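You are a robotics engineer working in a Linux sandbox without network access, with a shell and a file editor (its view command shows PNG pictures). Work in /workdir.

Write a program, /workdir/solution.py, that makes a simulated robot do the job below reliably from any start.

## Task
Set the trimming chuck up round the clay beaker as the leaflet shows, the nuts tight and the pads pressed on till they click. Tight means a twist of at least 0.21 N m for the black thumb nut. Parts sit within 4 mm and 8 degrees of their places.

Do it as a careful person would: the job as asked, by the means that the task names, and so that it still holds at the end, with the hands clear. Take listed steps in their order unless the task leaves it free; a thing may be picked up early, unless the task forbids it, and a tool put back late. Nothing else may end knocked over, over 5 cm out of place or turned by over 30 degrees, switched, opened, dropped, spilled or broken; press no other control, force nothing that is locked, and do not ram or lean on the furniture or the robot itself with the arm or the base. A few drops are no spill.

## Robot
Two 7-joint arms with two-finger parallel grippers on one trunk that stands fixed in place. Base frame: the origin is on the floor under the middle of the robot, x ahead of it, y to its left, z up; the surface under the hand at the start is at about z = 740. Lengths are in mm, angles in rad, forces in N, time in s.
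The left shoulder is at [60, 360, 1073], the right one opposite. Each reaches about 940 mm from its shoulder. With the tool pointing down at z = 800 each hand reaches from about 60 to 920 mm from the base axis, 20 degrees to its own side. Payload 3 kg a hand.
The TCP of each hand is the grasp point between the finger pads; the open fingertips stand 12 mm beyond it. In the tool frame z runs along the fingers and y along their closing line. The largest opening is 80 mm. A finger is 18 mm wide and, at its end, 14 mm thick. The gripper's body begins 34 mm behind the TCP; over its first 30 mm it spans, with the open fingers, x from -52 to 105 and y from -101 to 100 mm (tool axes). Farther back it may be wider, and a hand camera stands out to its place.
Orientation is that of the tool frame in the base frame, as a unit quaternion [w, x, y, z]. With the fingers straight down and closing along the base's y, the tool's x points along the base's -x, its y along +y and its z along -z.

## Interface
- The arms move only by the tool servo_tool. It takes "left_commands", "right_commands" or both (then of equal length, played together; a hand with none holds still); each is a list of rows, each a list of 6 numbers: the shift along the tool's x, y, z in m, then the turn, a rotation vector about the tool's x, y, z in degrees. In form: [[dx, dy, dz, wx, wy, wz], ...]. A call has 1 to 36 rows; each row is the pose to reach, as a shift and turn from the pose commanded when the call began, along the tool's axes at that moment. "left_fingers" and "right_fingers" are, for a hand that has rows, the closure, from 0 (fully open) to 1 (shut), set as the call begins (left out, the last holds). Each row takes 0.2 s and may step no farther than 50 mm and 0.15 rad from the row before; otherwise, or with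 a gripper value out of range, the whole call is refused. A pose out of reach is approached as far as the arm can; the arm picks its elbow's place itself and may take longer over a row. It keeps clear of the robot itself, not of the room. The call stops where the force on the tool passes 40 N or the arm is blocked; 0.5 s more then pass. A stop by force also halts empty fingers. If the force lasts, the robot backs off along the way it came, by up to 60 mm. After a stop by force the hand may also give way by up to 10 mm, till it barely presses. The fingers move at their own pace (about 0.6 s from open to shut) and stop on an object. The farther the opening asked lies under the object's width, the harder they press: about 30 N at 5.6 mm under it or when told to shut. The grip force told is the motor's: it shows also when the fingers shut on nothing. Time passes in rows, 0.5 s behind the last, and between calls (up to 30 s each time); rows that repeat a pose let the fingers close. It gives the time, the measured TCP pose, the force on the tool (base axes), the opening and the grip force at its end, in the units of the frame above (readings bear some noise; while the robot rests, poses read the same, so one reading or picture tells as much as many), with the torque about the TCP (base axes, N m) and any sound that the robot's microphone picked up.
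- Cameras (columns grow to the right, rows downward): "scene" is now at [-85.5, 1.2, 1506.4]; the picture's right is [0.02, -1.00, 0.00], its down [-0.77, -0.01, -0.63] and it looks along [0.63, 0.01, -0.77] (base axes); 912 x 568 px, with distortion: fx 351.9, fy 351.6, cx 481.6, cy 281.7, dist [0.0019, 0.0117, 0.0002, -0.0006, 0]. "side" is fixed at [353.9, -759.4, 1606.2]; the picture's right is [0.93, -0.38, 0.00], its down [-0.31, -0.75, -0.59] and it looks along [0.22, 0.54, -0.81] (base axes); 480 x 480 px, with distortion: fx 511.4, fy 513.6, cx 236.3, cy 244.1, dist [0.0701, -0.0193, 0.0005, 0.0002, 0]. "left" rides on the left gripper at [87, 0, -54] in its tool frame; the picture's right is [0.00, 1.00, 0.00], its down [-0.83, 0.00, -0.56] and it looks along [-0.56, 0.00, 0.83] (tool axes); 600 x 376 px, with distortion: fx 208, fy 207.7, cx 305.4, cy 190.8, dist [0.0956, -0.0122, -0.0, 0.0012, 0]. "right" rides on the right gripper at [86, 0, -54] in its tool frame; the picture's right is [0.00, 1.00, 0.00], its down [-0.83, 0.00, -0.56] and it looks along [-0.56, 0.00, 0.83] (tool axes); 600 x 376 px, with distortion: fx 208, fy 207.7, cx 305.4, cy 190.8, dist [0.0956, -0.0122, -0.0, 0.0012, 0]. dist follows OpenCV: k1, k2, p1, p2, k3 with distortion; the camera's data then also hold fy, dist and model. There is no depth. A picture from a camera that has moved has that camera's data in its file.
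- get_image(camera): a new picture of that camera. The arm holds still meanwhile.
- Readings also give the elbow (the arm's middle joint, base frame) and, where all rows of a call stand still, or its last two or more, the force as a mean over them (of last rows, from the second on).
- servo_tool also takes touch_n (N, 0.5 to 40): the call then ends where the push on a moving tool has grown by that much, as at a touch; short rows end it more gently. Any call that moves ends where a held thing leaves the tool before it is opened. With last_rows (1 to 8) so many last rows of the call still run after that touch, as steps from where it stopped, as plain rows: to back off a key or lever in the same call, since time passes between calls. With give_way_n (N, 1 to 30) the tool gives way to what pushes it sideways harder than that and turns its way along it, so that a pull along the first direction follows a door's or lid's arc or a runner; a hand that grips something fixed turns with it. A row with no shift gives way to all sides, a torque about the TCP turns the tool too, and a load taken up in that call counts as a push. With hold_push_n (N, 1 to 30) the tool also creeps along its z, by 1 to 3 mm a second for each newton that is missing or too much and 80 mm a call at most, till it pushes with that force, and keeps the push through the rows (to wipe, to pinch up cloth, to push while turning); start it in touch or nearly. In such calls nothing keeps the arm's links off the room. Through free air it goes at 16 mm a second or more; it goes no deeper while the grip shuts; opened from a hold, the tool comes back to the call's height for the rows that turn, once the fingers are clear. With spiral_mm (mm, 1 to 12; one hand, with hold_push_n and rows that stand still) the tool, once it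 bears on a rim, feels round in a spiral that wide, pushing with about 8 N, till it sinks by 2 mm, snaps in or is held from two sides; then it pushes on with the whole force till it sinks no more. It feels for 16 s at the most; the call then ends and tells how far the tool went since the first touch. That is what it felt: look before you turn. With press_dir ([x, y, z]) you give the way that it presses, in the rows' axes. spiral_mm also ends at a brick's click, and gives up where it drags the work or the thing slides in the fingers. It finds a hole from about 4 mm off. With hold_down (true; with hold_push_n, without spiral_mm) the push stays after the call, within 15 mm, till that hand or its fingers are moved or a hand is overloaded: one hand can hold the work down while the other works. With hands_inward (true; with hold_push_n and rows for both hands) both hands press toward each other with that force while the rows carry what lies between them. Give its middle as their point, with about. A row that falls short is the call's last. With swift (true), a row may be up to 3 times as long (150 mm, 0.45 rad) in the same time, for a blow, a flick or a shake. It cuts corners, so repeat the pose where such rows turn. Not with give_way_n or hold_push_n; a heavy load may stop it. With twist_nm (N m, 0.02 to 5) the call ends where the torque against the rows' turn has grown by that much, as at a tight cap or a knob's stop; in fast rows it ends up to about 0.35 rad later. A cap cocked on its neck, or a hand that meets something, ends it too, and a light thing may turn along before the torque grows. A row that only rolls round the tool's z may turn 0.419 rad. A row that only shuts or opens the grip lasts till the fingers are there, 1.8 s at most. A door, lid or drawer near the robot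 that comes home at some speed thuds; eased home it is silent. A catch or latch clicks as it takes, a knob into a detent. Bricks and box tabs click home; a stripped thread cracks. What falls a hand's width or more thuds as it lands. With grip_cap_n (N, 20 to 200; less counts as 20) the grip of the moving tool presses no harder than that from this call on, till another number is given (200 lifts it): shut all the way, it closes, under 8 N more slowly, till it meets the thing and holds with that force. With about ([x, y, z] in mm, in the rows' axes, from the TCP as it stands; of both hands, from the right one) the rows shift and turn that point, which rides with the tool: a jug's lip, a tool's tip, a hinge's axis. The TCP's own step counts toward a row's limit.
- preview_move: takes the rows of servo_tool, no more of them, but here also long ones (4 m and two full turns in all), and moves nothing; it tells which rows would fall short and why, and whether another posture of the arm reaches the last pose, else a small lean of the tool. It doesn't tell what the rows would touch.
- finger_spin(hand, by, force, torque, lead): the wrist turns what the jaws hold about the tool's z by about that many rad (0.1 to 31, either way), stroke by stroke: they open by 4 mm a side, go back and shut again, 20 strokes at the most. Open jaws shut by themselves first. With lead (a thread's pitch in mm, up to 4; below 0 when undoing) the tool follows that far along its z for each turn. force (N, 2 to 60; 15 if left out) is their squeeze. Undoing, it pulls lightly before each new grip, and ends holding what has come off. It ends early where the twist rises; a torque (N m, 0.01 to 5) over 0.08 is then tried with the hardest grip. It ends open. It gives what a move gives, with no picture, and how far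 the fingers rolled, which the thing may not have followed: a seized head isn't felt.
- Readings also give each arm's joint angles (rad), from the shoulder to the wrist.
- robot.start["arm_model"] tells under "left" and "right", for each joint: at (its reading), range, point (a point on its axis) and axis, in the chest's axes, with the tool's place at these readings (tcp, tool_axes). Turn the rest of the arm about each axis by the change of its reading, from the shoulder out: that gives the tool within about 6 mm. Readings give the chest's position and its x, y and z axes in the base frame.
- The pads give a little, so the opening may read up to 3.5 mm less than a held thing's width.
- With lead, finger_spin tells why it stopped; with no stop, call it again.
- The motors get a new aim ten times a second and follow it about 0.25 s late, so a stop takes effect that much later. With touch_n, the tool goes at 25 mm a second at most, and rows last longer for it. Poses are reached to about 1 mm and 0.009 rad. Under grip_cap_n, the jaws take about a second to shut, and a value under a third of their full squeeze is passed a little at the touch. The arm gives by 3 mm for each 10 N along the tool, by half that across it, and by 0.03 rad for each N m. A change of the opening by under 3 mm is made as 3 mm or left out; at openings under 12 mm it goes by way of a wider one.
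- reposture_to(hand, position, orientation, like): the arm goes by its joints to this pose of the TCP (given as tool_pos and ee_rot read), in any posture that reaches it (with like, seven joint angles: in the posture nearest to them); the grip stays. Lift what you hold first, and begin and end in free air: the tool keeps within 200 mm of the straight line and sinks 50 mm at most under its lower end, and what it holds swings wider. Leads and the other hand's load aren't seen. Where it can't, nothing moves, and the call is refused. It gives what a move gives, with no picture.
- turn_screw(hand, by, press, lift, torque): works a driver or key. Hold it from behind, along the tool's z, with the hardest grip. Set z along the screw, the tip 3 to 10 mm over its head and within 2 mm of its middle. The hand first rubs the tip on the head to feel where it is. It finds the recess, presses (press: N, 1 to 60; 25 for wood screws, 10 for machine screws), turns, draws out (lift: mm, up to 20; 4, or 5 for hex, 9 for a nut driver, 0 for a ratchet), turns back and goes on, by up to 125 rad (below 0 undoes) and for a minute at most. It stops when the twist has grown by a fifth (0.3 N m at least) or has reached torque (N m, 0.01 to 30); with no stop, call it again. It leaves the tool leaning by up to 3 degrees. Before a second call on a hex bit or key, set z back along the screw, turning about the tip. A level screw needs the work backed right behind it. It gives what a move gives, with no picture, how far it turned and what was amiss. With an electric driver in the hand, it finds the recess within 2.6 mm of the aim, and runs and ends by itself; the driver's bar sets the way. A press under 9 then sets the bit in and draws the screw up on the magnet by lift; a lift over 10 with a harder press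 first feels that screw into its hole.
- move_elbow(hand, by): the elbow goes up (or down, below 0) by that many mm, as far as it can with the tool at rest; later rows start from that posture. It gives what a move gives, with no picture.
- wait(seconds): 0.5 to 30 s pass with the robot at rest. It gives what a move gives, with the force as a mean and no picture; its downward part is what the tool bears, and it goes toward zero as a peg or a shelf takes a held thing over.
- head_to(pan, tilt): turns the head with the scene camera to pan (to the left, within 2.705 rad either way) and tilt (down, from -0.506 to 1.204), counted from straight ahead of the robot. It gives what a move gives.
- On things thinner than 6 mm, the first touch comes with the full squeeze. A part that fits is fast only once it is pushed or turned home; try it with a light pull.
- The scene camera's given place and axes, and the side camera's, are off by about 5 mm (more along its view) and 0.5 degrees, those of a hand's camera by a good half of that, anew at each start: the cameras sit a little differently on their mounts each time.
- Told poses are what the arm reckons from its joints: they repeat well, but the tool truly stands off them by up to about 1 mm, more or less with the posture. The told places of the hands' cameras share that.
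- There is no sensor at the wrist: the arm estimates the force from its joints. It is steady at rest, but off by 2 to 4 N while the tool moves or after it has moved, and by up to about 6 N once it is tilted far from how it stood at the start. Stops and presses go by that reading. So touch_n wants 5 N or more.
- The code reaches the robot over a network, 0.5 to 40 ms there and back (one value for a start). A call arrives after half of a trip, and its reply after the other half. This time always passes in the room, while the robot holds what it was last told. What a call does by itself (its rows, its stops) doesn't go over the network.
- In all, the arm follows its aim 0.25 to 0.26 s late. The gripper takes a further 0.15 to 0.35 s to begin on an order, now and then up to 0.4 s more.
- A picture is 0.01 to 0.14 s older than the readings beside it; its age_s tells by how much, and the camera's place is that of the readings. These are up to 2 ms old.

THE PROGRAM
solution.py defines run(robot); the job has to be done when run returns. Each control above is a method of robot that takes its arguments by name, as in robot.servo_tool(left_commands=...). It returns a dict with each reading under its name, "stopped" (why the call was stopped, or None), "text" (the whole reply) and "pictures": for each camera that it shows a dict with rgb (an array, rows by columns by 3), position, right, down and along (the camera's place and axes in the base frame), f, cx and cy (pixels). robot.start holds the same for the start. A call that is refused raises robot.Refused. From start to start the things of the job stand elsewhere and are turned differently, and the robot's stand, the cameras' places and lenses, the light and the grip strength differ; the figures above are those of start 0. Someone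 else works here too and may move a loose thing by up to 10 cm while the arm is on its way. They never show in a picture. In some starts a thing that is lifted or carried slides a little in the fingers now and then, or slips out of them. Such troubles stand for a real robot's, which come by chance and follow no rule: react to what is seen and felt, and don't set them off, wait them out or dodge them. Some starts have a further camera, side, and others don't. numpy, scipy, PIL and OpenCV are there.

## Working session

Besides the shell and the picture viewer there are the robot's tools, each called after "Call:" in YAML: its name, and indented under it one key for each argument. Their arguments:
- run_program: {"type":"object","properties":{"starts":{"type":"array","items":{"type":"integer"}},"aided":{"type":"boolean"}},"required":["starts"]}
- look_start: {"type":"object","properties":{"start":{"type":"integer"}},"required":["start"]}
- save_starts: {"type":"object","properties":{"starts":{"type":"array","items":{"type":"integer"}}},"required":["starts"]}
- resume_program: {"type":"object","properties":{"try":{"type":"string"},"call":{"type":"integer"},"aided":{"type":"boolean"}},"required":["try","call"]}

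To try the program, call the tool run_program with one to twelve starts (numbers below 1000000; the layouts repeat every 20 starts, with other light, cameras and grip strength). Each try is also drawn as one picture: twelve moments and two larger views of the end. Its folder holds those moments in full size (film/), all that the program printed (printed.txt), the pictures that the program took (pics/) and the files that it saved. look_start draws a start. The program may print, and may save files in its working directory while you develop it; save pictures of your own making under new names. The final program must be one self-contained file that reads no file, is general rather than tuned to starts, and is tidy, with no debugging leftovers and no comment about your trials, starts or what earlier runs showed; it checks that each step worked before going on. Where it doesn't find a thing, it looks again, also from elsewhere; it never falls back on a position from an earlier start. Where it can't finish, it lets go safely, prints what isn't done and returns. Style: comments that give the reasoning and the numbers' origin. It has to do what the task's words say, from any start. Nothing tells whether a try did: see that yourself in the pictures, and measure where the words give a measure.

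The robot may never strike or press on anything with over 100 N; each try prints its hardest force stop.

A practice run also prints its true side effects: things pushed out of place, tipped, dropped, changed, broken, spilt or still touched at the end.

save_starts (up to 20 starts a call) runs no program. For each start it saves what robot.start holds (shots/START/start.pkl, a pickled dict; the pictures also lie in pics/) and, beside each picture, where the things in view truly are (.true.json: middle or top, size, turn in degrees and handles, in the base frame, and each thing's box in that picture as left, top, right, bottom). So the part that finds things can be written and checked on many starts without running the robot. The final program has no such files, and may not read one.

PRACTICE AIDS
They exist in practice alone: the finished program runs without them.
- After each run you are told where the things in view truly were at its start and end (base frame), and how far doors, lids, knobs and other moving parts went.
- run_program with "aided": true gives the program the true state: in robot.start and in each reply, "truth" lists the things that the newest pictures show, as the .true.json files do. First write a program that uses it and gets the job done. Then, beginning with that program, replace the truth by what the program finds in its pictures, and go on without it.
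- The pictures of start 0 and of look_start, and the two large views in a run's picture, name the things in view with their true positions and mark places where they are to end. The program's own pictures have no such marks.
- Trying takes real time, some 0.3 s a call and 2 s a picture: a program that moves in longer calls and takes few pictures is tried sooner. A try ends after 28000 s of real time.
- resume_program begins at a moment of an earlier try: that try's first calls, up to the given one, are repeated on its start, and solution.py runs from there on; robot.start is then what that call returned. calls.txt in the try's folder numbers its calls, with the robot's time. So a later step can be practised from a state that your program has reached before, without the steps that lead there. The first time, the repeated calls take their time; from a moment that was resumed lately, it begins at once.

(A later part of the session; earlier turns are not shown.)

```bash
cd /workdir && cat src/40_arm.py src/70_looking.py
```

```text
# ----------------------------------------------------------------------------
# The arms
# ----------------------------------------------------------------------------

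DOWN = np.diag([-1.0, 1.0, -1.0])
FULL_OPENING = 80.0
HIGH = 1050.0  # over the leaflet, the tallest thing on the bench
GENTLE = 12.0  # mm a row among the parts: a knock at that pace stays far under 100 N


class Mishap(Exception):
    """A step did not work out; the job takes stock and tries again."""


class Slipped(Mishap):
    """The held part has left the fingers."""


class Stuck(Mishap):
    """The arm has run into the limits of its joints."""


def attitude(yaw, pitch=0.0):
    """Fingers down. At yaw 0 the camera is on the robot's side; pitch raises it, about the closing line."""
    return turn(Z, yaw) @ DOWN @ turn(Y, pitch)


class Arm:
    ROW_SHIFT, ROW_TURN = 40.0, 8.0  # a little under what servo_tool takes in a row

    def __init__(self, robot, side):
        self.robot, self.side, self.sign = robot, side, 1 if side == 'left' else -1
        model = {key: np.array(value, float) for key, value in robot.start['arm_model'][side].items()}
        self.model, self.model_tool = model, pose(model['tcp'], Rotation.from_matrix(model['tool_axes'].T).as_matrix())
        self.chest = pose(robot.start['chest position'], np.transpose(robot.start['chest axes']))
        self.shoulder = to_world(self.chest, model['point'][0])
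        self.note(robot.start)
        self.told_mount = self.mount = inverse(self.tool) @ told_camera(robot.start['pictures'][side])
        self.white, self.heard = np.ones(3), []
        self.load = None  # the part in the fingers, with its pose in the tool frame

    def note(self, reply):
        w, x, y, z = reply[self.side + '_ee_rot']
        self.tool = pose(reply[self.side + '_tool_pos'], Rotation.from_quat([x, y, z, w]).as_matrix())
        self.elbow, self.opening = np.array(reply[self.side + '_elbow']), reply[self.side + '_opening']
        self.joints = np.array(reply[self.side + '_joint angles'])

    def look(self):
        picture = self.robot.get_image(camera=self.side)['pictures'][self.side]
        # The camera's told place is steadier than the tool's, so the tool's is taken from it.
        self.tool = told_camera(picture) @ inverse(self.told_mount)
        return View(picture, self.tool, self.mount, self.opening, self.white)

    def held(self):
        return Body(self.load.shape, self.tool @ self.load.frame, self.load.kind)

    def skin(self, opening):
        """Points all over the hand and what it holds, in the tool frame."""
        load = [self.load.skin[::2]] if self.load else []
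        return np.vstack([HAND_SKIN, finger_skin(round(opening)), *load])

    def chain(self, joints):
        """The tool's pose, and a point and the axis of each joint, at these joint angles."""
        turns = Rotation.from_rotvec(self.model['axis'] * (joints - self.model['at'])[:, None]).as_matrix()
        frame, points, axes = self.chest, [], []
        for point, axis, rotation in zip(self.model['point'], self.model['axis'], turns):
            points.append(to_world(frame, point))
            axes.append(frame[:3, :3] @ axis)
            frame = frame @ pose(point - rotation @ point, rotation)
        return frame @ self.model_tool, np.array(points), np.array(axes)

    def easy_yaw(self, place):
        """The tool's yaw over this place with the wrist in the middle of its range."""
        return heading(place - self.shoulder) - 45 * self.sign

    def bearing(self, frame):
        """A tool pose's yaw, counted round the middle of the wrist's range, and its lean as a turn vector."""
        lean, middle = swing(-Z, frame[:3, 2]), self.easy_yaw(frame[:3, 3])
        return middle + (heading(-lean.T @ frame[:3, 0]) - middle + 180) % 360 - 180, turn_vector(lean)

    def posture(self, frame):
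        """Joint angles for this tool pose with the elbow straight up, or None if it is out of easy reach."""
        azimuth = heading(frame[:3, 3] - self.shoulder)
        first, last = -self.sign * np.radians([azimuth, azimuth - self.bearing(frame)[0]])  # the arms are mirror images
        joints = np.array([first, 0.5, 0, 1.8, 0, 0.9, last])
        cost = np.diag([100, 100, 4000, 100, 300, 100, 100])  # the joints that swing the elbow aside come last
        for _ in range(40):
            tool, points, axes = self.chain(joints)
            error = np.r_[frame[:3, 3] - tool[:3, 3], 200 * np.radians(turn_vector(frame[:3, :3] @ tool[:3, :3].T))]
            if np.linalg.norm(error) < 0.5:
                # The arm feels forces poorly near a straight elbow (0.47 rad), and a straight wrist (0) may flip over.
                clear = np.minimum(joints - self.model['range'][:, 0], self.model['range'][:, 1] - joints)
                return joints if clear.min() > 0.15 and joints[3] > 0.85 and joints[5] > 0.18 else None
            slopes = np.hstack([np.cross(axes, tool[:3, 3] - points), 200 * axes])
            step = np.linalg.solve(slopes @ slopes.T + cost, slopes @ error)
            joints += step / max(1, np.abs(step).max() / 0.5)
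        return None

    def path(self, start, goal, row_shift=ROW_SHIFT):
        """Tool poses from start to goal that turn the way the wrist allows and keep away from the shoulder."""
        (yaw, lean), (end_yaw, end_lean) = self.bearing(start), self.bearing(goal)
        way = goal[:3, 3] - start[:3, 3]
        count = int(max(np.linalg.norm(way) / row_shift,
                        (abs(end_yaw - yaw) + np.linalg.norm(end_lean - lean)) / self.ROW_TURN)) + 1
        nearest = min(400, *(np.linalg.norm((frame[:3, 3] - self.shoulder)[:2]) for frame in (start, goal)))
        poses = []
        for t in np.arange(1, count + 1) / count:
            out = start[:3, 3] + t * way - self.shoulder
            out[:2] *= max(1, nearest / np.linalg.norm(out[:2]))
            poses.append(pose(self.shoulder + out, turn(lean + t * (end_lean - lean)) @ attitude(yaw + t * (end_yaw - yaw))))
        longest = np.linalg.norm(np.diff([frame[:3, 3] for frame in [start, *poses]], axis=0), axis=1).max()
        return poses if longest < 1.1 * self.ROW_SHIFT else self.path(start, goal, 0.8 * row_shift)

    def play(self, poses, opening=None, **options):
        """One call of servo_tool through these poses. Gives why it was stopped, or None."""
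        rows = [inverse(self.tool) @ frame for frame in poses]
        options[self.side + '_commands'] = [[*map(float, row[:3, 3] / 1000), *map(float, turn_vector(row[:3, :3]))]
                                            for row in rows]
        if opening is not None:
            options[self.side + '_fingers'] = float(np.clip(1 - opening / FULL_OPENING, 0, 1))
        reply = self.robot.servo_tool(**options)
        self.note(reply)
        self.heard += [line for line in reply['text'].splitlines() if line.startswith('heard')]
        if self.load and 'left the tool' in (reply['stopped'] or ''):
            self.note(self.robot.wait(seconds=1.5))  # if so, the fingers shut meanwhile
        if self.load and self.opening < self.load.kind.width / 2:
            name, self.load = self.load.kind.name, None
            raise Slipped(f'the {name} slipped out of the fingers')
        return reply['stopped']

    def move(self, goal, opening=None, row_shift=ROW_SHIFT, **options):
        for _ in range(6):
            poses = self.path(self.tool, goal, row_shift)
            # A call's whole turn stays well under half a turn, where turn vectors flip.
            count = 36 if np.linalg.norm(turn_vector(goal[:3, :3] @ self.tool[:3, :3].T)) < 20 else 18
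            if stopped := self.play(poses[:count], opening, **options):
                raise Mishap(stopped)
            miss = strain_of(self.tool, goal, np.zeros(3))
            if np.linalg.norm(miss[:3]) < 5 and np.linalg.norm(miss[3:]) < 3:
                return
        raise Stuck('the arm did not get there')

    def trim(self, goal):
        """Long moves end up to a millimetre off. A short one from there is good to 0.3 mm."""
        self.play(self.path(self.tool, goal) + [goal])

    def grip(self, opening, **options):
        self.play([self.tool], opening, **options)

    def press(self, start, force, seconds, **options):
        """Feels its way down from a pose close by, at 16 mm a second through free air, till it pushes with that force."""
        self.play([start] * min(36, int(5 * seconds)), hold_push_n=force,
                  press_dir=[*map(float, -self.tool[2, :3])], **options)

    def lift(self, height):
        """Straight up, gently. Rows count from the commanded pose, which after a push lies under the tool."""
        end = self.tool[2, 3] + height
        for _ in range(3):
            if end - self.tool[2, 3] > 4:
                if stopped := self.play(self.path(self.tool, shifted(self.tool, (end - self.tool[2, 3]) * Z), 6)):
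                    raise Mishap(stopped)

    def raise_elbow(self):
        """The elbow wanders in long moves, while the plans count on it being up."""
        joints = self.posture(self.tool)
        if joints is not None and self.chain(joints)[1][3, 2] - self.elbow[2] > 15:
            self.note(self.robot.move_elbow(hand=self.side, by=200))

    def unwind(self, goal):
        """Goes by the joints to the usual posture over the goal. The tool may sink 50 mm on that way, so it starts high."""
        here, raised = self.tool @ inverse(self.chain(self.joints)[0]), []
        for lift in np.arange(0, 0.6, 0.03):  # by the shoulder alone, which a wrist at its limits can't hinder
            raised.append(here @ self.chain(self.joints - lift * np.eye(7)[1])[0])
            if raised[-1][2, 3] > HIGH:
                break
        self.play(raised)
        goal = shifted(goal, max(HIGH - goal[2, 3], 0) * Z)
        x, y, z, w = Rotation.from_matrix(goal[:3, :3]).as_quat()
        like = {} if (joints := self.posture(goal)) is None else {'like': joints.tolist()}
        self.note(self.robot.reposture_to(hand=self.side, position=goal[:3, 3].tolist(), orientation=[w, x, y, z], **like))


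# ----------------------------------------------------------------------------
# Getting about and keeping track of things
# ----------------------------------------------------------------------------

class Unfinished(Exception):
    """The job can't be carried on."""


class Lookout:
    SEARCH_ORDER = JAW, PAD, SPINNER, MAT, CONE, BEAKER, NUT, POST, WASHER  # the plainest colours first
    OVER_ALL = PLATE_TOP + POST.shape.high[2] + 8  # above whatever may stand on the bench unseen

    def __init__(self, robot):
        self.robot, self.arms, self.bench = robot, [Arm(robot, side) for side in ('left', 'right')], None

    def park(self, arm):
        """Beside the work and over the leaflet's height, out of the way of the other arm and the head's camera."""
        place = np.array([380, 580 * arm.sign, HIGH])
        if np.linalg.norm(arm.tool[:3, 3] - place) > 20:
            self.fly(arm, pose(place, DOWN))

    def travel(self, arm, goal, opening=None):
        for other in self.arms:
            if other is not arm:
                self.park(other)
        self.fly(arm, goal, opening)

    def fly(self, arm, goal, opening=None):
        """Straight up, across and straight down; across as low as leaves 18 mm of room and an easy posture all the way."""
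        skin, obstacles = arm.skin(max(arm.opening, opening or 0)), self.bench.obstacles() if self.bench else []
        floor, row_shift = (self.OVER_ALL, arm.ROW_SHIFT) if np.linalg.norm((goal - arm.tool)[:2, 3]) > 70 else (0, GENTLE)

        def clear(tool):
            points = to_world(tool, skin)
            return points[:, 2].min() > floor and clearance(points, obstacles, 19) > 18

        for height in np.arange(min(arm.tool[2, 3], goal[2, 3], 1000), HIGH, 10):
            start, end = (shifted(tool, max(height - tool[2, 3], 0) * Z) for tool in (arm.tool, goal))
            way = [start, *arm.path(start, end, 20)]
            if clear(end) and all(map(clear, way)) and all(arm.posture(tool) is not None for tool in way[::3]):
                break
        try:
            if start[2, 3] > arm.tool[2, 3] + 1:
                arm.move(start, row_shift=25)
            arm.move(end, opening, row_shift)
            arm.raise_elbow()
            flipped = arm.joints[5] < 0
        except Stuck:
            flipped = True
        if flipped:
            arm.unwind(end)
            arm.move(end, opening, GENTLE)
        if end[2, 3] > goal[2, 3] + 1:
            arm.move(goal, row_shift=GENTLE)

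    def look_from(self, arm, tool, opening=FULL_OPENING):
        self.travel(arm, tool, opening)
        arm.play([arm.tool] * 2)  # a picture is a little older than its pose, so the arm comes to rest first
        return arm.look()

    def get_bearings(self):
        """Finds the plate and what stands round the board, and learns how each hand's camera sits."""
        for arm in self.arms:
            self.park(arm)
        for pan, tilt in ((0, 0.885), (0.25, 0.8), (-0.25, 0.97)):
            self.robot.head_to(pan=pan, tilt=tilt)
            scene = View(self.robot.get_image(camera='scene')['pictures']['scene'])
            score, rough = find_plate([scene], (400, -250), (850, 250))
            if score > 0.5:
                break
        else:
            raise Unfinished('the chuck plate is not to be seen')
        scene.white, self.bench = white_of(scene, rough), Bench(rough)
        self.bench.note_bystanders(scene)
        for arm in self.arms:
            plate = self.calibrate(arm)
        scene.frame, self.bench = shifted(scene.frame, plate.middle - rough.middle), Bench(plate)
        self.bench.note_bystanders(scene)
        self.bench.loose += self.bench.stowed(POST) + self.bench.stowed(WASHER)
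        self.take_stock(unchecked=list(self.bench.loose))

    def calibrate(self, arm):
        middle = self.bench.plate.frame[:2, 3]
        for height, more in ((890, 0), (910, 25), (890, -25)):
            views = [self.look_from(arm, pose((*middle + (x, y * arm.sign), height), attitude(yaw * arm.sign + more)), opening)
                     for x, y, yaw, opening in ((0, 20, 0, 80), (-10, -10, -70, 40), (-10, 0, 40, 8))]
            _, plate = find_plate(views, middle - 40, middle + 40)
            if plate:
                mount, plate = calibrate(views, arm.told_mount, plate)
                if agreement(plate, views) > 0.35:
                    arm.mount, arm.white = mount, white_of(views[0], plate)
                    return plate
        raise Unfinished(f'the {arm.side} camera does not show the chuck plate clearly')

    def survey(self, shift):
        """Views of the whole bench, nearly straight down from 290 mm."""
        views = []
        for arm in sorted(self.arms, key=lambda arm: arm.tool[2, 3]):
            for x, y in ((-140, 120), (-10, 300), (-140, 380)):
                eye = to_world(self.bench.board, np.add((x, y * arm.sign, 1030 - BOARD_TOP), shift))
                tool = pose(eye, attitude(0, 20)) @ pose(-arm.mount[:3, 3])
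                if arm.posture(tool) is not None:
                    views.append(self.look_from(arm, tool))
        return views

    def take_stock(self, unchecked=()):
        """Searches for the parts whose places aren't known, from other viewpoints each time, and looks at each closely."""
        bench, unchecked, ruled_out = self.bench, list(unchecked), collections.defaultdict(list)
        rounds = ((0, 0, 0), 0, 0.43), ((70, -70, 0), 0, 0.43), ((30, 80, 20), 110, 0.36), ((110, -30, 0), 140, 0.3)
        for shift, wider, enough in rounds:
            low, high = bench.board[:2, 3] + (-225, -520 - wider), bench.board[:2, 3] + (200 + wider, 560 + wider)
            wanted = [kind for kind in self.SEARCH_ORDER for _ in range(bench.missing(kind))]
            if not wanted:
                return
            views = self.survey(shift)
            for kind in wanted:
                score, part = likeliest_part(bench, kind, views, low, high, ruled_out[kind])
                if score > 0.25:
                    bench.loose.append(part)
                    unchecked.append(part)
            while unchecked:
                busy = min(self.arms, key=lambda arm: arm.tool[2, 3])
                part = min(unchecked, key=lambda body: np.linalg.norm(body.middle - busy.tool[:3, 3]))
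                unchecked.remove(part)
                part.least_score = enough
                if self.inspect(part) < 0.28:
                    ruled_out[part.kind].append(part.middle)

    def inspect(self, part, *other_guesses):
        """Measures a loose part in two close views, and forgets it if they don't bear it out. Gives its score."""
        views = [self.look_from(arm, tool) for arm, tool in plan_looks(self.bench, self.arms, part)]
        search = Search(self.bench, part.kind, views, self.bench.things(part), part.middle[2])
        score, seen = search.part_at(part.middle, also=[part, *other_guesses])
        if score > part.least_score:
            part.frame, part.least_score = search.measured(seen).frame, min(part.least_score, 0.75 * score)
        else:
            self.bench.loose.remove(part)
        return score
```

```bash
cd /workdir && cat src/50_finding.py
```

```text
# ----------------------------------------------------------------------------
# Finding things
# ----------------------------------------------------------------------------

CELL = 3.0
SURE = 0.62  # a part in plain view scores 0.6 to 0.9; wood grain, shadows and wrong poses stay under 0.5


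def level_grid(low, high, height):
    x, y = np.meshgrid(np.arange(low[0], high[0], CELL), np.arange(low[1], high[1], CELL), indexing='ij')
    return np.stack([x, y, np.full_like(x, height)], -1)


def level_map(grid, views, images, masks):
    """The mean over the views of what their images show at a level grid, and how many views see each cell."""
    total = weight = 0
    for view, image, mask in zip(views, images, masks):
        uv = view.project(grid)
        seen = view.contains(uv) & (sample(mask, uv) == 0)
        total, weight = total + seen * sample(image, uv), weight + seen
    return total / np.maximum(weight, 1), weight


def spots(values, seen, inner, outer, strictness=1.0):
    """How far the values in an inner ring round each cell exceed those in an outer one (pairs of radii)."""
    size = int(outer[1] / CELL)
    radii = CELL * np.hypot(*np.mgrid[-size:size + 1, -size:size + 1])
    means = []
    for start, end in (inner, outer):
        kernel = (radii >= start) & (radii <= end)
        kernel, weight = (kernel / kernel.sum()).astype(np.float32), (seen > 0).astype(np.float32)
        means.append(cv2.filter2D(weight * values.astype(np.float32), -1, kernel)
                     / np.maximum(cv2.filter2D(weight, -1, kernel), 0.5))
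    return means[0] - strictness * means[1]


def peaks(grid, values, apart, least):
    """The grid's places with the highest values, highest first."""
    values = values.copy()
    while values.max() > least:
        place = grid[np.unravel_index(values.argmax(), values.shape)]
        yield place
        values[np.linalg.norm(grid - place, axis=-1) < apart] = least


def find_plate(views, low, high):
    """The plate is a disc that gives more blue light than the wood round it. Gives how well it fits, and it."""
    grid = level_grid(np.subtract(low, 160), np.add(high, 160), PLATE_TOP)
    blues = [np.log(view.rgb[..., 2] + np.float32(6)) for view in views]
    values, seen = level_map(grid, views, [blue - np.median(blue) for blue in blues],
                             [view.cover(view.screens, 3) for view in views])
    inside = ((grid[..., :2] >= low) & (grid[..., :2] <= high)).all(-1)
    found = []
    for place in itertools.islice(peaks(grid, inside * spots(values, seen, (100, 119), (121, 140)), 40, 0.02), 3):
        plate = fit(Body(PLATE, pose(place)), views, springs((9, 9, 0.01), 0.01), reaches=(7, 5, 3), coarse=True)
        turns = [Body(PLATE, plate.frame @ pose(rotation=turn(Z, yaw))) for yaw in range(-60, 60, 3)]
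        plate = max(turns, key=lambda body: agreement(body, views, coarse=True, slack=2))
        plate = fit(plate, views, springs((5, 5, 0.01), (0.01, 0.01, 3)), reaches=(3, 2), coarse=True)
        found.append((agreement(plate, views, coarse=True, slack=2), plate))
    return max(found, key=lambda pair: pair[0], default=(0, None))


def white_of(view, plate):
    """The colour of the bare plate in this camera, as gains of red, green and blue."""
    points = to_world(plate.frame, level_grid((-70, -70), (70, 70), 0))
    colour = np.median(sample(view.rgb, view.project(points)).reshape(-1, 3), 0)
    return colour / colour[1]


def largest_patch(mask):
    labels, count = ndimage.label(ndimage.binary_opening(mask, iterations=3))
    return labels == 1 + np.bincount(labels.ravel(), minlength=2)[1:].argmax()


class Bench:
    """What is known of the things on the bench."""

    def __init__(self, plate):
        self.plate, self.loose, self.fitted = plate, [], []
        self.board = pose((*plate.frame[:2, 3], BOARD_TOP), turn(Z, heading(plate.frame[:3, 0])))
        self.floors = [Body(Shape(Block((-2000, -2000, 0), (2000, 2000, TABLE_TOP))), np.eye(4)),
                       Body(Shape(Block((*BOARD_LOW, -12), (*BOARD_HIGH, 0))), self.board)]
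        self.holders = [Body(RACK, self.board)] + [Body(PEG, self.board @ pose(at)) for at in PEGS]
        self.bystanders, self.failed_picks = [], []

    def things(self, *without):
        """All that can hide a part."""
        return [body for body in [self.plate, *self.holders, *self.loose, *self.fitted] if body not in without]

    def obstacles(self, *without):
        return self.floors + self.bystanders + self.things(*without)

    def missing(self, kind):
        return kind.count - sum(body.kind is kind for body in self.loose + self.fitted)

    def stowed(self, kind):
        """The parts of this kind as they would sit in those of their holders that are vacant."""
        seats = {POST: RACK_HOLES, WASHER: PEGS + 12 * Z}[kind]
        parts = [Body(kind.shape, self.board @ pose(seat), kind) for seat in seats]
        return [part for part in parts if all(np.linalg.norm(part.middle - body.middle) > 8 for body in self.loose)]

    def move_plate(self, frame):
        """The plate lies loose, and what is fitted goes with it."""
        for body in self.fitted:
            body.frame = frame @ inverse(self.plate.frame) @ body.frame
        self.plate.frame = frame

    def note_bystanders(self, scene):
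        """Finds the cloth and the leaflet in the scene camera's view."""
        middle = self.board[:2, 3]
        grid = level_grid(middle + (-200, -600), middle + (350, 750), TABLE_TOP + 2)
        uv = scene.project(grid)
        cloth = largest_patch(sample(scene.likeness('orange'), uv) > 0.5)
        if cloth.sum() * CELL ** 2 > 100 ** 2:
            self.bystanders.append(Body(Shape(Heap(grid, cloth, slope=0.7)), np.eye(4)))
        # The leaflet's foot is the near border of the large white or grey patch behind the board.
        paper = np.maximum(sample(scene.likeness('grey'), uv), sample(scene.likeness('white'), uv)) > 0.5
        paper = largest_patch(paper & (grid[..., 0] > middle[0] + BOARD_HIGH[0]) & (np.abs(grid[..., 1] - middle[1]) < 550))
        columns = np.flatnonzero(paper.any(0))
        foot = pose(to_world(self.board, (BOARD_HIGH[0] + 10, -240, TABLE_TOP - BOARD_TOP)))
        if len(columns) * CELL > 300:
            x, y, _ = grid[paper.argmax(0)[columns], columns].T
            slope, intercept = stats.siegelslopes(x, y)
            along = y[np.abs(slope * y + intercept - x) < 8]
            centre = (along.min() + along.max()) / 2
            foot = pose((slope * centre + intercept, centre, TABLE_TOP), turn(Z, -np.degrees(np.arctan(slope))))
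        self.bystanders.append(Body(LEAFLET, foot))

    def is_open(self, points):
        """Whether the points lie over the table, but not by or under the leaflet."""
        xy = to_local(self.board, points)[..., :2]
        behind, aside, _ = np.moveaxis(to_local(self.bystanders[-1].frame, points), -1, 0)
        return ((xy > TABLE_LOW + 6) & (xy < TABLE_HIGH - 6)).all(-1) & ((behind < -10) | (np.abs(aside) > 240))

    def ground(self, points):
        """The height of a fitted part, the plate, a peg's shoulder, the rack, the board or the table under the points."""
        xy = to_local(self.board, points)[..., :2]
        on_plate = np.linalg.norm((points - self.plate.middle)[..., :2], axis=-1) < 120
        on_peg, in_hole = (np.any([np.linalg.norm(xy - at[:2], axis=-1) < radius for at in centres], 0)
                           for centres, radius in ((PEGS, 7), (RACK_HOLES, 6)))
        on_rack = ((xy > RACK.low[:2]) & (xy < RACK.high[:2])).all(-1) & ~in_hole
        on_board = ((xy > BOARD_LOW) & (xy < BOARD_HIGH)).all(-1)
        heights = np.select([on_plate, on_peg, on_rack, on_board],
                            [PLATE_TOP + SEAT, BOARD_TOP + 12, BOARD_TOP + RACK.high[2], BOARD_TOP], TABLE_TOP)
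        for body in self.fitted if on_plate.any() else ():
            across = (points - body.top)[..., :2] @ body.frame[:2, :2] / body.shape.high[:2]
            under = np.linalg.norm(across, np.inf if body.kind is JAW else 2, axis=-1) < 1
            heights = np.maximum(heights, under * body.top[2])
        return heights

    def rested(self, kind, place, rotation):
        """A part turned so, with its middle over the place, on the ground. What isn't under its middle can't bear it."""
        body = Body(kind.shape, pose(place - rotation @ kind.shape.middle, rotation), kind)
        body.frame[2, 3] += np.max(np.minimum(self.ground(body.skin), max(self.ground(place), BOARD_TOP)) - body.skin[:, 2])
        return body

    def guesses(self, kind, place):
        """The ways in which a part may rest here: upright, tilted over the board's edge, leaning, lying or upside down."""
        around = place + 0.8 * kind.shape.radius * np.array([X, Y, -X, -Y])
        drop = (self.ground(around).max() - self.ground(around)) @ unit(around - place)
        tilts = [turn(unit(np.cross(Z, drop)), tilt) for tilt in (0, 12, 24)] if np.linalg.norm(drop) > 1 else [np.eye(3)]
        if kind is JAW:
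            rotations = [tilt @ turn(Z, yaw) for tilt in tilts + [turn(X, 0)] for yaw in range(0, 180, 10)]
            rotations += [turn(Z, yaw) @ turn(lean) for lean in (90 * X, 25 * Y, -25 * Y) for yaw in range(0, 180, 10)]
        else:
            sideways = {NUT: (65, 90), MAT: (25, 50), WASHER: (20, 60), POST: (68, 90), CONE: (105,)}.get(kind, (90,))
            rotations = tilts + [turn(Z, yaw) @ turn(Y, tilt) for tilt in sideways for yaw in range(0, 360, 15)]
            rotations += [] if kind.reversible else [turn(Y, 180)]
        return [self.rested(kind, place, rotation) for rotation in rotations]


def reversed_pose(body, axis):
    """The body turned by half a turn about one of its axes, through its middle."""
    flip = turn(axis, 180)
    return Body(body.shape, body.frame @ pose(body.shape.middle - flip @ body.shape.middle, flip), body.kind)


@functools.lru_cache(8)
def background(bench, view):
    """The floor and the leaflet, which are as grey as some of the parts."""
    return ~bench.is_open(view.on_level(TABLE_TOP)) | view.cover(bench.bystanders[-1:])


class Search:
    """The search for one kind of part in some views, among other things that are known.

    Those are blanked out, except the bare plate and the fitted parts under the level, on which the part may lie.
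    """

    def __init__(self, bench, kind, views, others, level):
        self.bench, self.kind, self.views, self.others = bench, kind, views, others
        beneath = [body for body in bench.fitted if body.top[2] < level and body.kind.shade != kind.shade]
        known = [Body(PINS_AND_RAILS, body.frame) if body is bench.plate else body for body in others if body not in beneath]
        alike = [bench.plate] if kind.colour in ('grey', 'white') else []
        self.outline_masks = {view: view.cover(known + view.screens, 1) | background(bench, view) for view in views}
        self.masks = {view: mask | view.cover(alike, 1) for view, mask in self.outline_masks.items()}

    def mirrors(self, middle):
        """Whether the part's colour tells nothing here: steel looks like the plate, and a standing post mirrors the wood."""
        return (self.kind in STEEL) & (middle[..., 2] > BOARD_TOP + 18)

    def places(self, low, high):
        """Patches of the kind's colour and about its size."""
        shape, colour = self.kind.shape, self.kind.colour
        grid = level_grid(low, high, 0)
        grid[..., 2] = np.maximum(self.bench.ground(grid), BOARD_TOP - 6) + min(shape.high[2], self.kind.width) / 2
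        values, seen = level_map(grid, self.views, [view.likeness(colour) for view in self.views], self.masks.values())
        scores = spots(values, seen, (0, self.kind.width / 2), (shape.radius, shape.radius + 12), 1.5)
        return (place for place in peaks(grid, scores, shape.radius, 0.08)
                if all(body.distance(place[None])[0] > 0 for body in self.bench.bystanders))

    def outlined(self, place, rotation):
        """How clear the outline of the part, turned so, is at best in a 60 mm tile round the place, and the part there."""
        shape, middles = self.kind.shape, place + level_grid((-30, -30), (30, 30), 0).reshape(-1, 3)
        middles[:, 2] = self.bench.ground(middles) + np.abs(rotation[2]) @ (shape.high - shape.middle)
        # Within the tile the part is seen from about one side, so the same edges make its outline.
        body = Body(shape, pose(middles.mean(0) - rotation @ shape.middle, rotation))
        shifts = middles - body.middle
        clarity = np.hstack([view.edge_clarity(body, shifts, mask) for view, mask in self.outline_masks.items()])
        merit = np.nansum(clarity, 1) / (np.isfinite(clarity).sum(1) + 30)
        return merit.max(), Body(shape, shifted(body.frame, shifts[merit.argmax()]), self.kind)

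    def outlines(self):
        """Steel parts on or near the plate, the rack and the pegs, by their outline alone; the clearest first."""
        rotations = [np.eye(3)] + [turn(Z, yaw) @ turn(Y, 90) for yaw in range(0, 180, 9) if self.kind is POST]
        found = [self.outlined(to_world(self.bench.board, (x, y, 0)), rotation)
                 for x in range(-150, 151, 60) for y in range(-390, 151, 60) for rotation in rotations]
        return [body for _, body in sorted(found, key=lambda pair: -pair[0])]

    def patches(self, body, view):
        """In a window round the body: the pixels of its outline, and those of its colour in or near that."""
        inside = view.cover([body])
        x, y, width, height = cv2.boundingRect(inside)
        rim = 2 + min(width, height) // 4
        window = np.s_[max(y - rim, 0):y + height + rim, max(x - rim, 0):x + width + rim]
        free, near = 1 - self.masks[view][window], cv2.dilate(inside[window], np.ones((2 * rim + 1,) * 2))
        return np.float32(inside[window] * free), view.likeness(self.kind.colour)[window] * free * near

    def overlap(self, body, views):
        """Intersection over union of the two patches."""
        patches = [self.patches(body, view) for view in views]
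        return sum(np.sum(a * b) for a, b in patches) / (sum(np.sum(np.maximum(a, b)) for a, b in patches) + 20)

    def centred(self, body, views):
        """The body, slid over the ground till the middles of the two patches meet."""
        for _ in range(6):
            rows, offsets = [1e-3 * np.eye(2)], [np.zeros(2)]
            for view in views:
                moments = [cv2.moments(patch) for patch in self.patches(body, view)]
                if min(m['m00'] for m in moments) > 10:
                    outline, colour = (np.array([m['m10'], m['m01']]) / m['m00'] for m in moments)
                    rows.append(np.transpose(view.project(body.middle + [X, Y]) - view.project(body.middle)))
                    offsets.append(colour - outline)
            step = np.linalg.lstsq(np.vstack(rows), np.concatenate(offsets), rcond=None)[0]
            body = self.bench.rested(self.kind, body.middle + (*step, 0), body.frame[:3, :3])
            if np.linalg.norm(step) < 1:
                break
        return body

    def score(self, body, views):
        """Edges and colour count alike.

        A part is unlikely to float, to stand on its head, to sink into things, or to be where the fingers found nothing.
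        """
        room = clearance(body.skin, self.bench.floors + self.others, 8)
        doubt = 0.15 * ramp(room, 1.5, 8) + 0.08 * (body.axis[2] < -0.7) + 0.3 * ramp(-room, 2, 7)
        doubt += 0.04 * sum(np.linalg.norm(pick[:3, 3] - body.middle) < 40 for pick in self.bench.failed_picks)
        doubt += not self.bench.is_open(body.middle)
        edges, colour = agreement(body, views, self.others, coarse=True), self.overlap(body, views)
        return (edges + max(colour, edges * self.mirrors(body.middle))) / 2 - doubt

    def best_views(self, place, count=3):
        masks = self.outline_masks if self.mirrors(place) else self.masks

        def worth(view):
            uv = view.project(place + self.kind.shape.radius * np.array([X, Y, -X, -Y, 0 * Z]))
            return np.mean(view.contains(uv) & (sample(masks[view], uv) == 0)) / np.linalg.norm(view.eye - place)
        return [view for view in sorted(self.views, key=worth, reverse=True)[:count] if worth(view) > 0]

    def refined(self, body, views, reaches=(4, 3, 2, 1.3)):
        body = fit(body, views, springs((5, 5, 1.5), 8), self.others, reaches, coarse=True)
        if self.kind is POST and abs(body.axis[2]) < 0.5:  # its long sides fit anywhere along it
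            slid = [Body(body.shape, shifted(body.frame, way * body.axis), POST) for way in range(-24, 25, 3)]
            body = fit(max(slid, key=lambda body: self.score(body, views)), views, springs(2, 4), self.others, (2, 1.3), True)
        return body

    def part_at(self, place, also):
        """How well the likeliest of the usual poses near the place and of some more fits, and the part in that pose."""
        views = self.best_views(place)
        for _ in range(2):
            guesses = sorted(self.bench.guesses(self.kind, place), key=lambda body: -self.overlap(body, views))
            standing = {body.axis[2] > 0: body for body in guesses[::-1] if abs(body.axis[2]) > 0.99}
            guesses = [self.centred(body, views) for body in dict.fromkeys([*standing.values(), *guesses[:5]])]
            place = max(guesses, key=lambda body: self.overlap(body, views)).middle
        best = max([self.refined(body, views) for body in [*also, *guesses]], key=lambda body: self.score(body, views))
        if self.kind is JAW or not self.kind.reversible:
            bodies = [best, self.refined(reversed_pose(best, Z if self.kind is JAW else X), views, (2, 1.3))]
            best = max(bodies, key=lambda body: self.score(body, views))
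        return self.score(best, views), best

    def trials(self, low, high, ruled_out):
        """The same for each likely place in a stretch of the bench."""
        def untried(place):
            return all(np.linalg.norm(place - at) > 20 for at in ruled_out)

        for body in self.bench.stowed(self.kind) + self.outlines()[:80] if self.kind in STEEL else ():
            if untried(body.middle):
                views = self.best_views(body.middle)
                yield self.score(body := self.refined(body, views), views), body
        for place in itertools.islice(filter(untried, self.places(low, high)), 5):
            yield self.part_at(place, [self.outlined(place, np.eye(3))[1]])  # a neighbour may have the same colour

    def measured(self, body):
        """The part, fitted finely. If it stands about upright with its middle borne, it stands quite upright."""
        views, ground = self.best_views(body.middle), self.bench.ground(body.middle + 3 * np.array([X, Y, -X, -Y]))
        if body.axis[2] < 0 and self.kind.reversible:
            body = reversed_pose(body, X)
        free = fit(body, views, springs((2, 2, 1), 4), self.others, reaches=(1.5, 1))
        if angle(free.axis, Z) < 10 and np.ptp(ground) == 0 and abs(free.frame[2, 3] - ground[0]) < 4:
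            level = Body(body.shape, pose((*free.frame[:2, 3], ground[0]), swing(free.axis, Z) @ free.frame[:3, :3]), self.kind)
            return fit(level, views, springs((2, 2, 0.1), (0.05, 0.05, 3)), self.others, reaches=(1.5, 1, 1))
        return free


def likeliest_part(bench, kind, views, low, high, ruled_out=()):
    """How well the likeliest part of this kind fits that isn't known yet, and that part. It may lie on the chuck."""
    best = 0, None
    for level in (0, np.inf) if bench.fitted else (0,):
        for trial in Search(bench, kind, views, bench.things(), level).trials(low, high, ruled_out):
            best = max(best, trial, key=lambda pair: pair[0])
            if best[0] > SURE:
                return best
    return best
```

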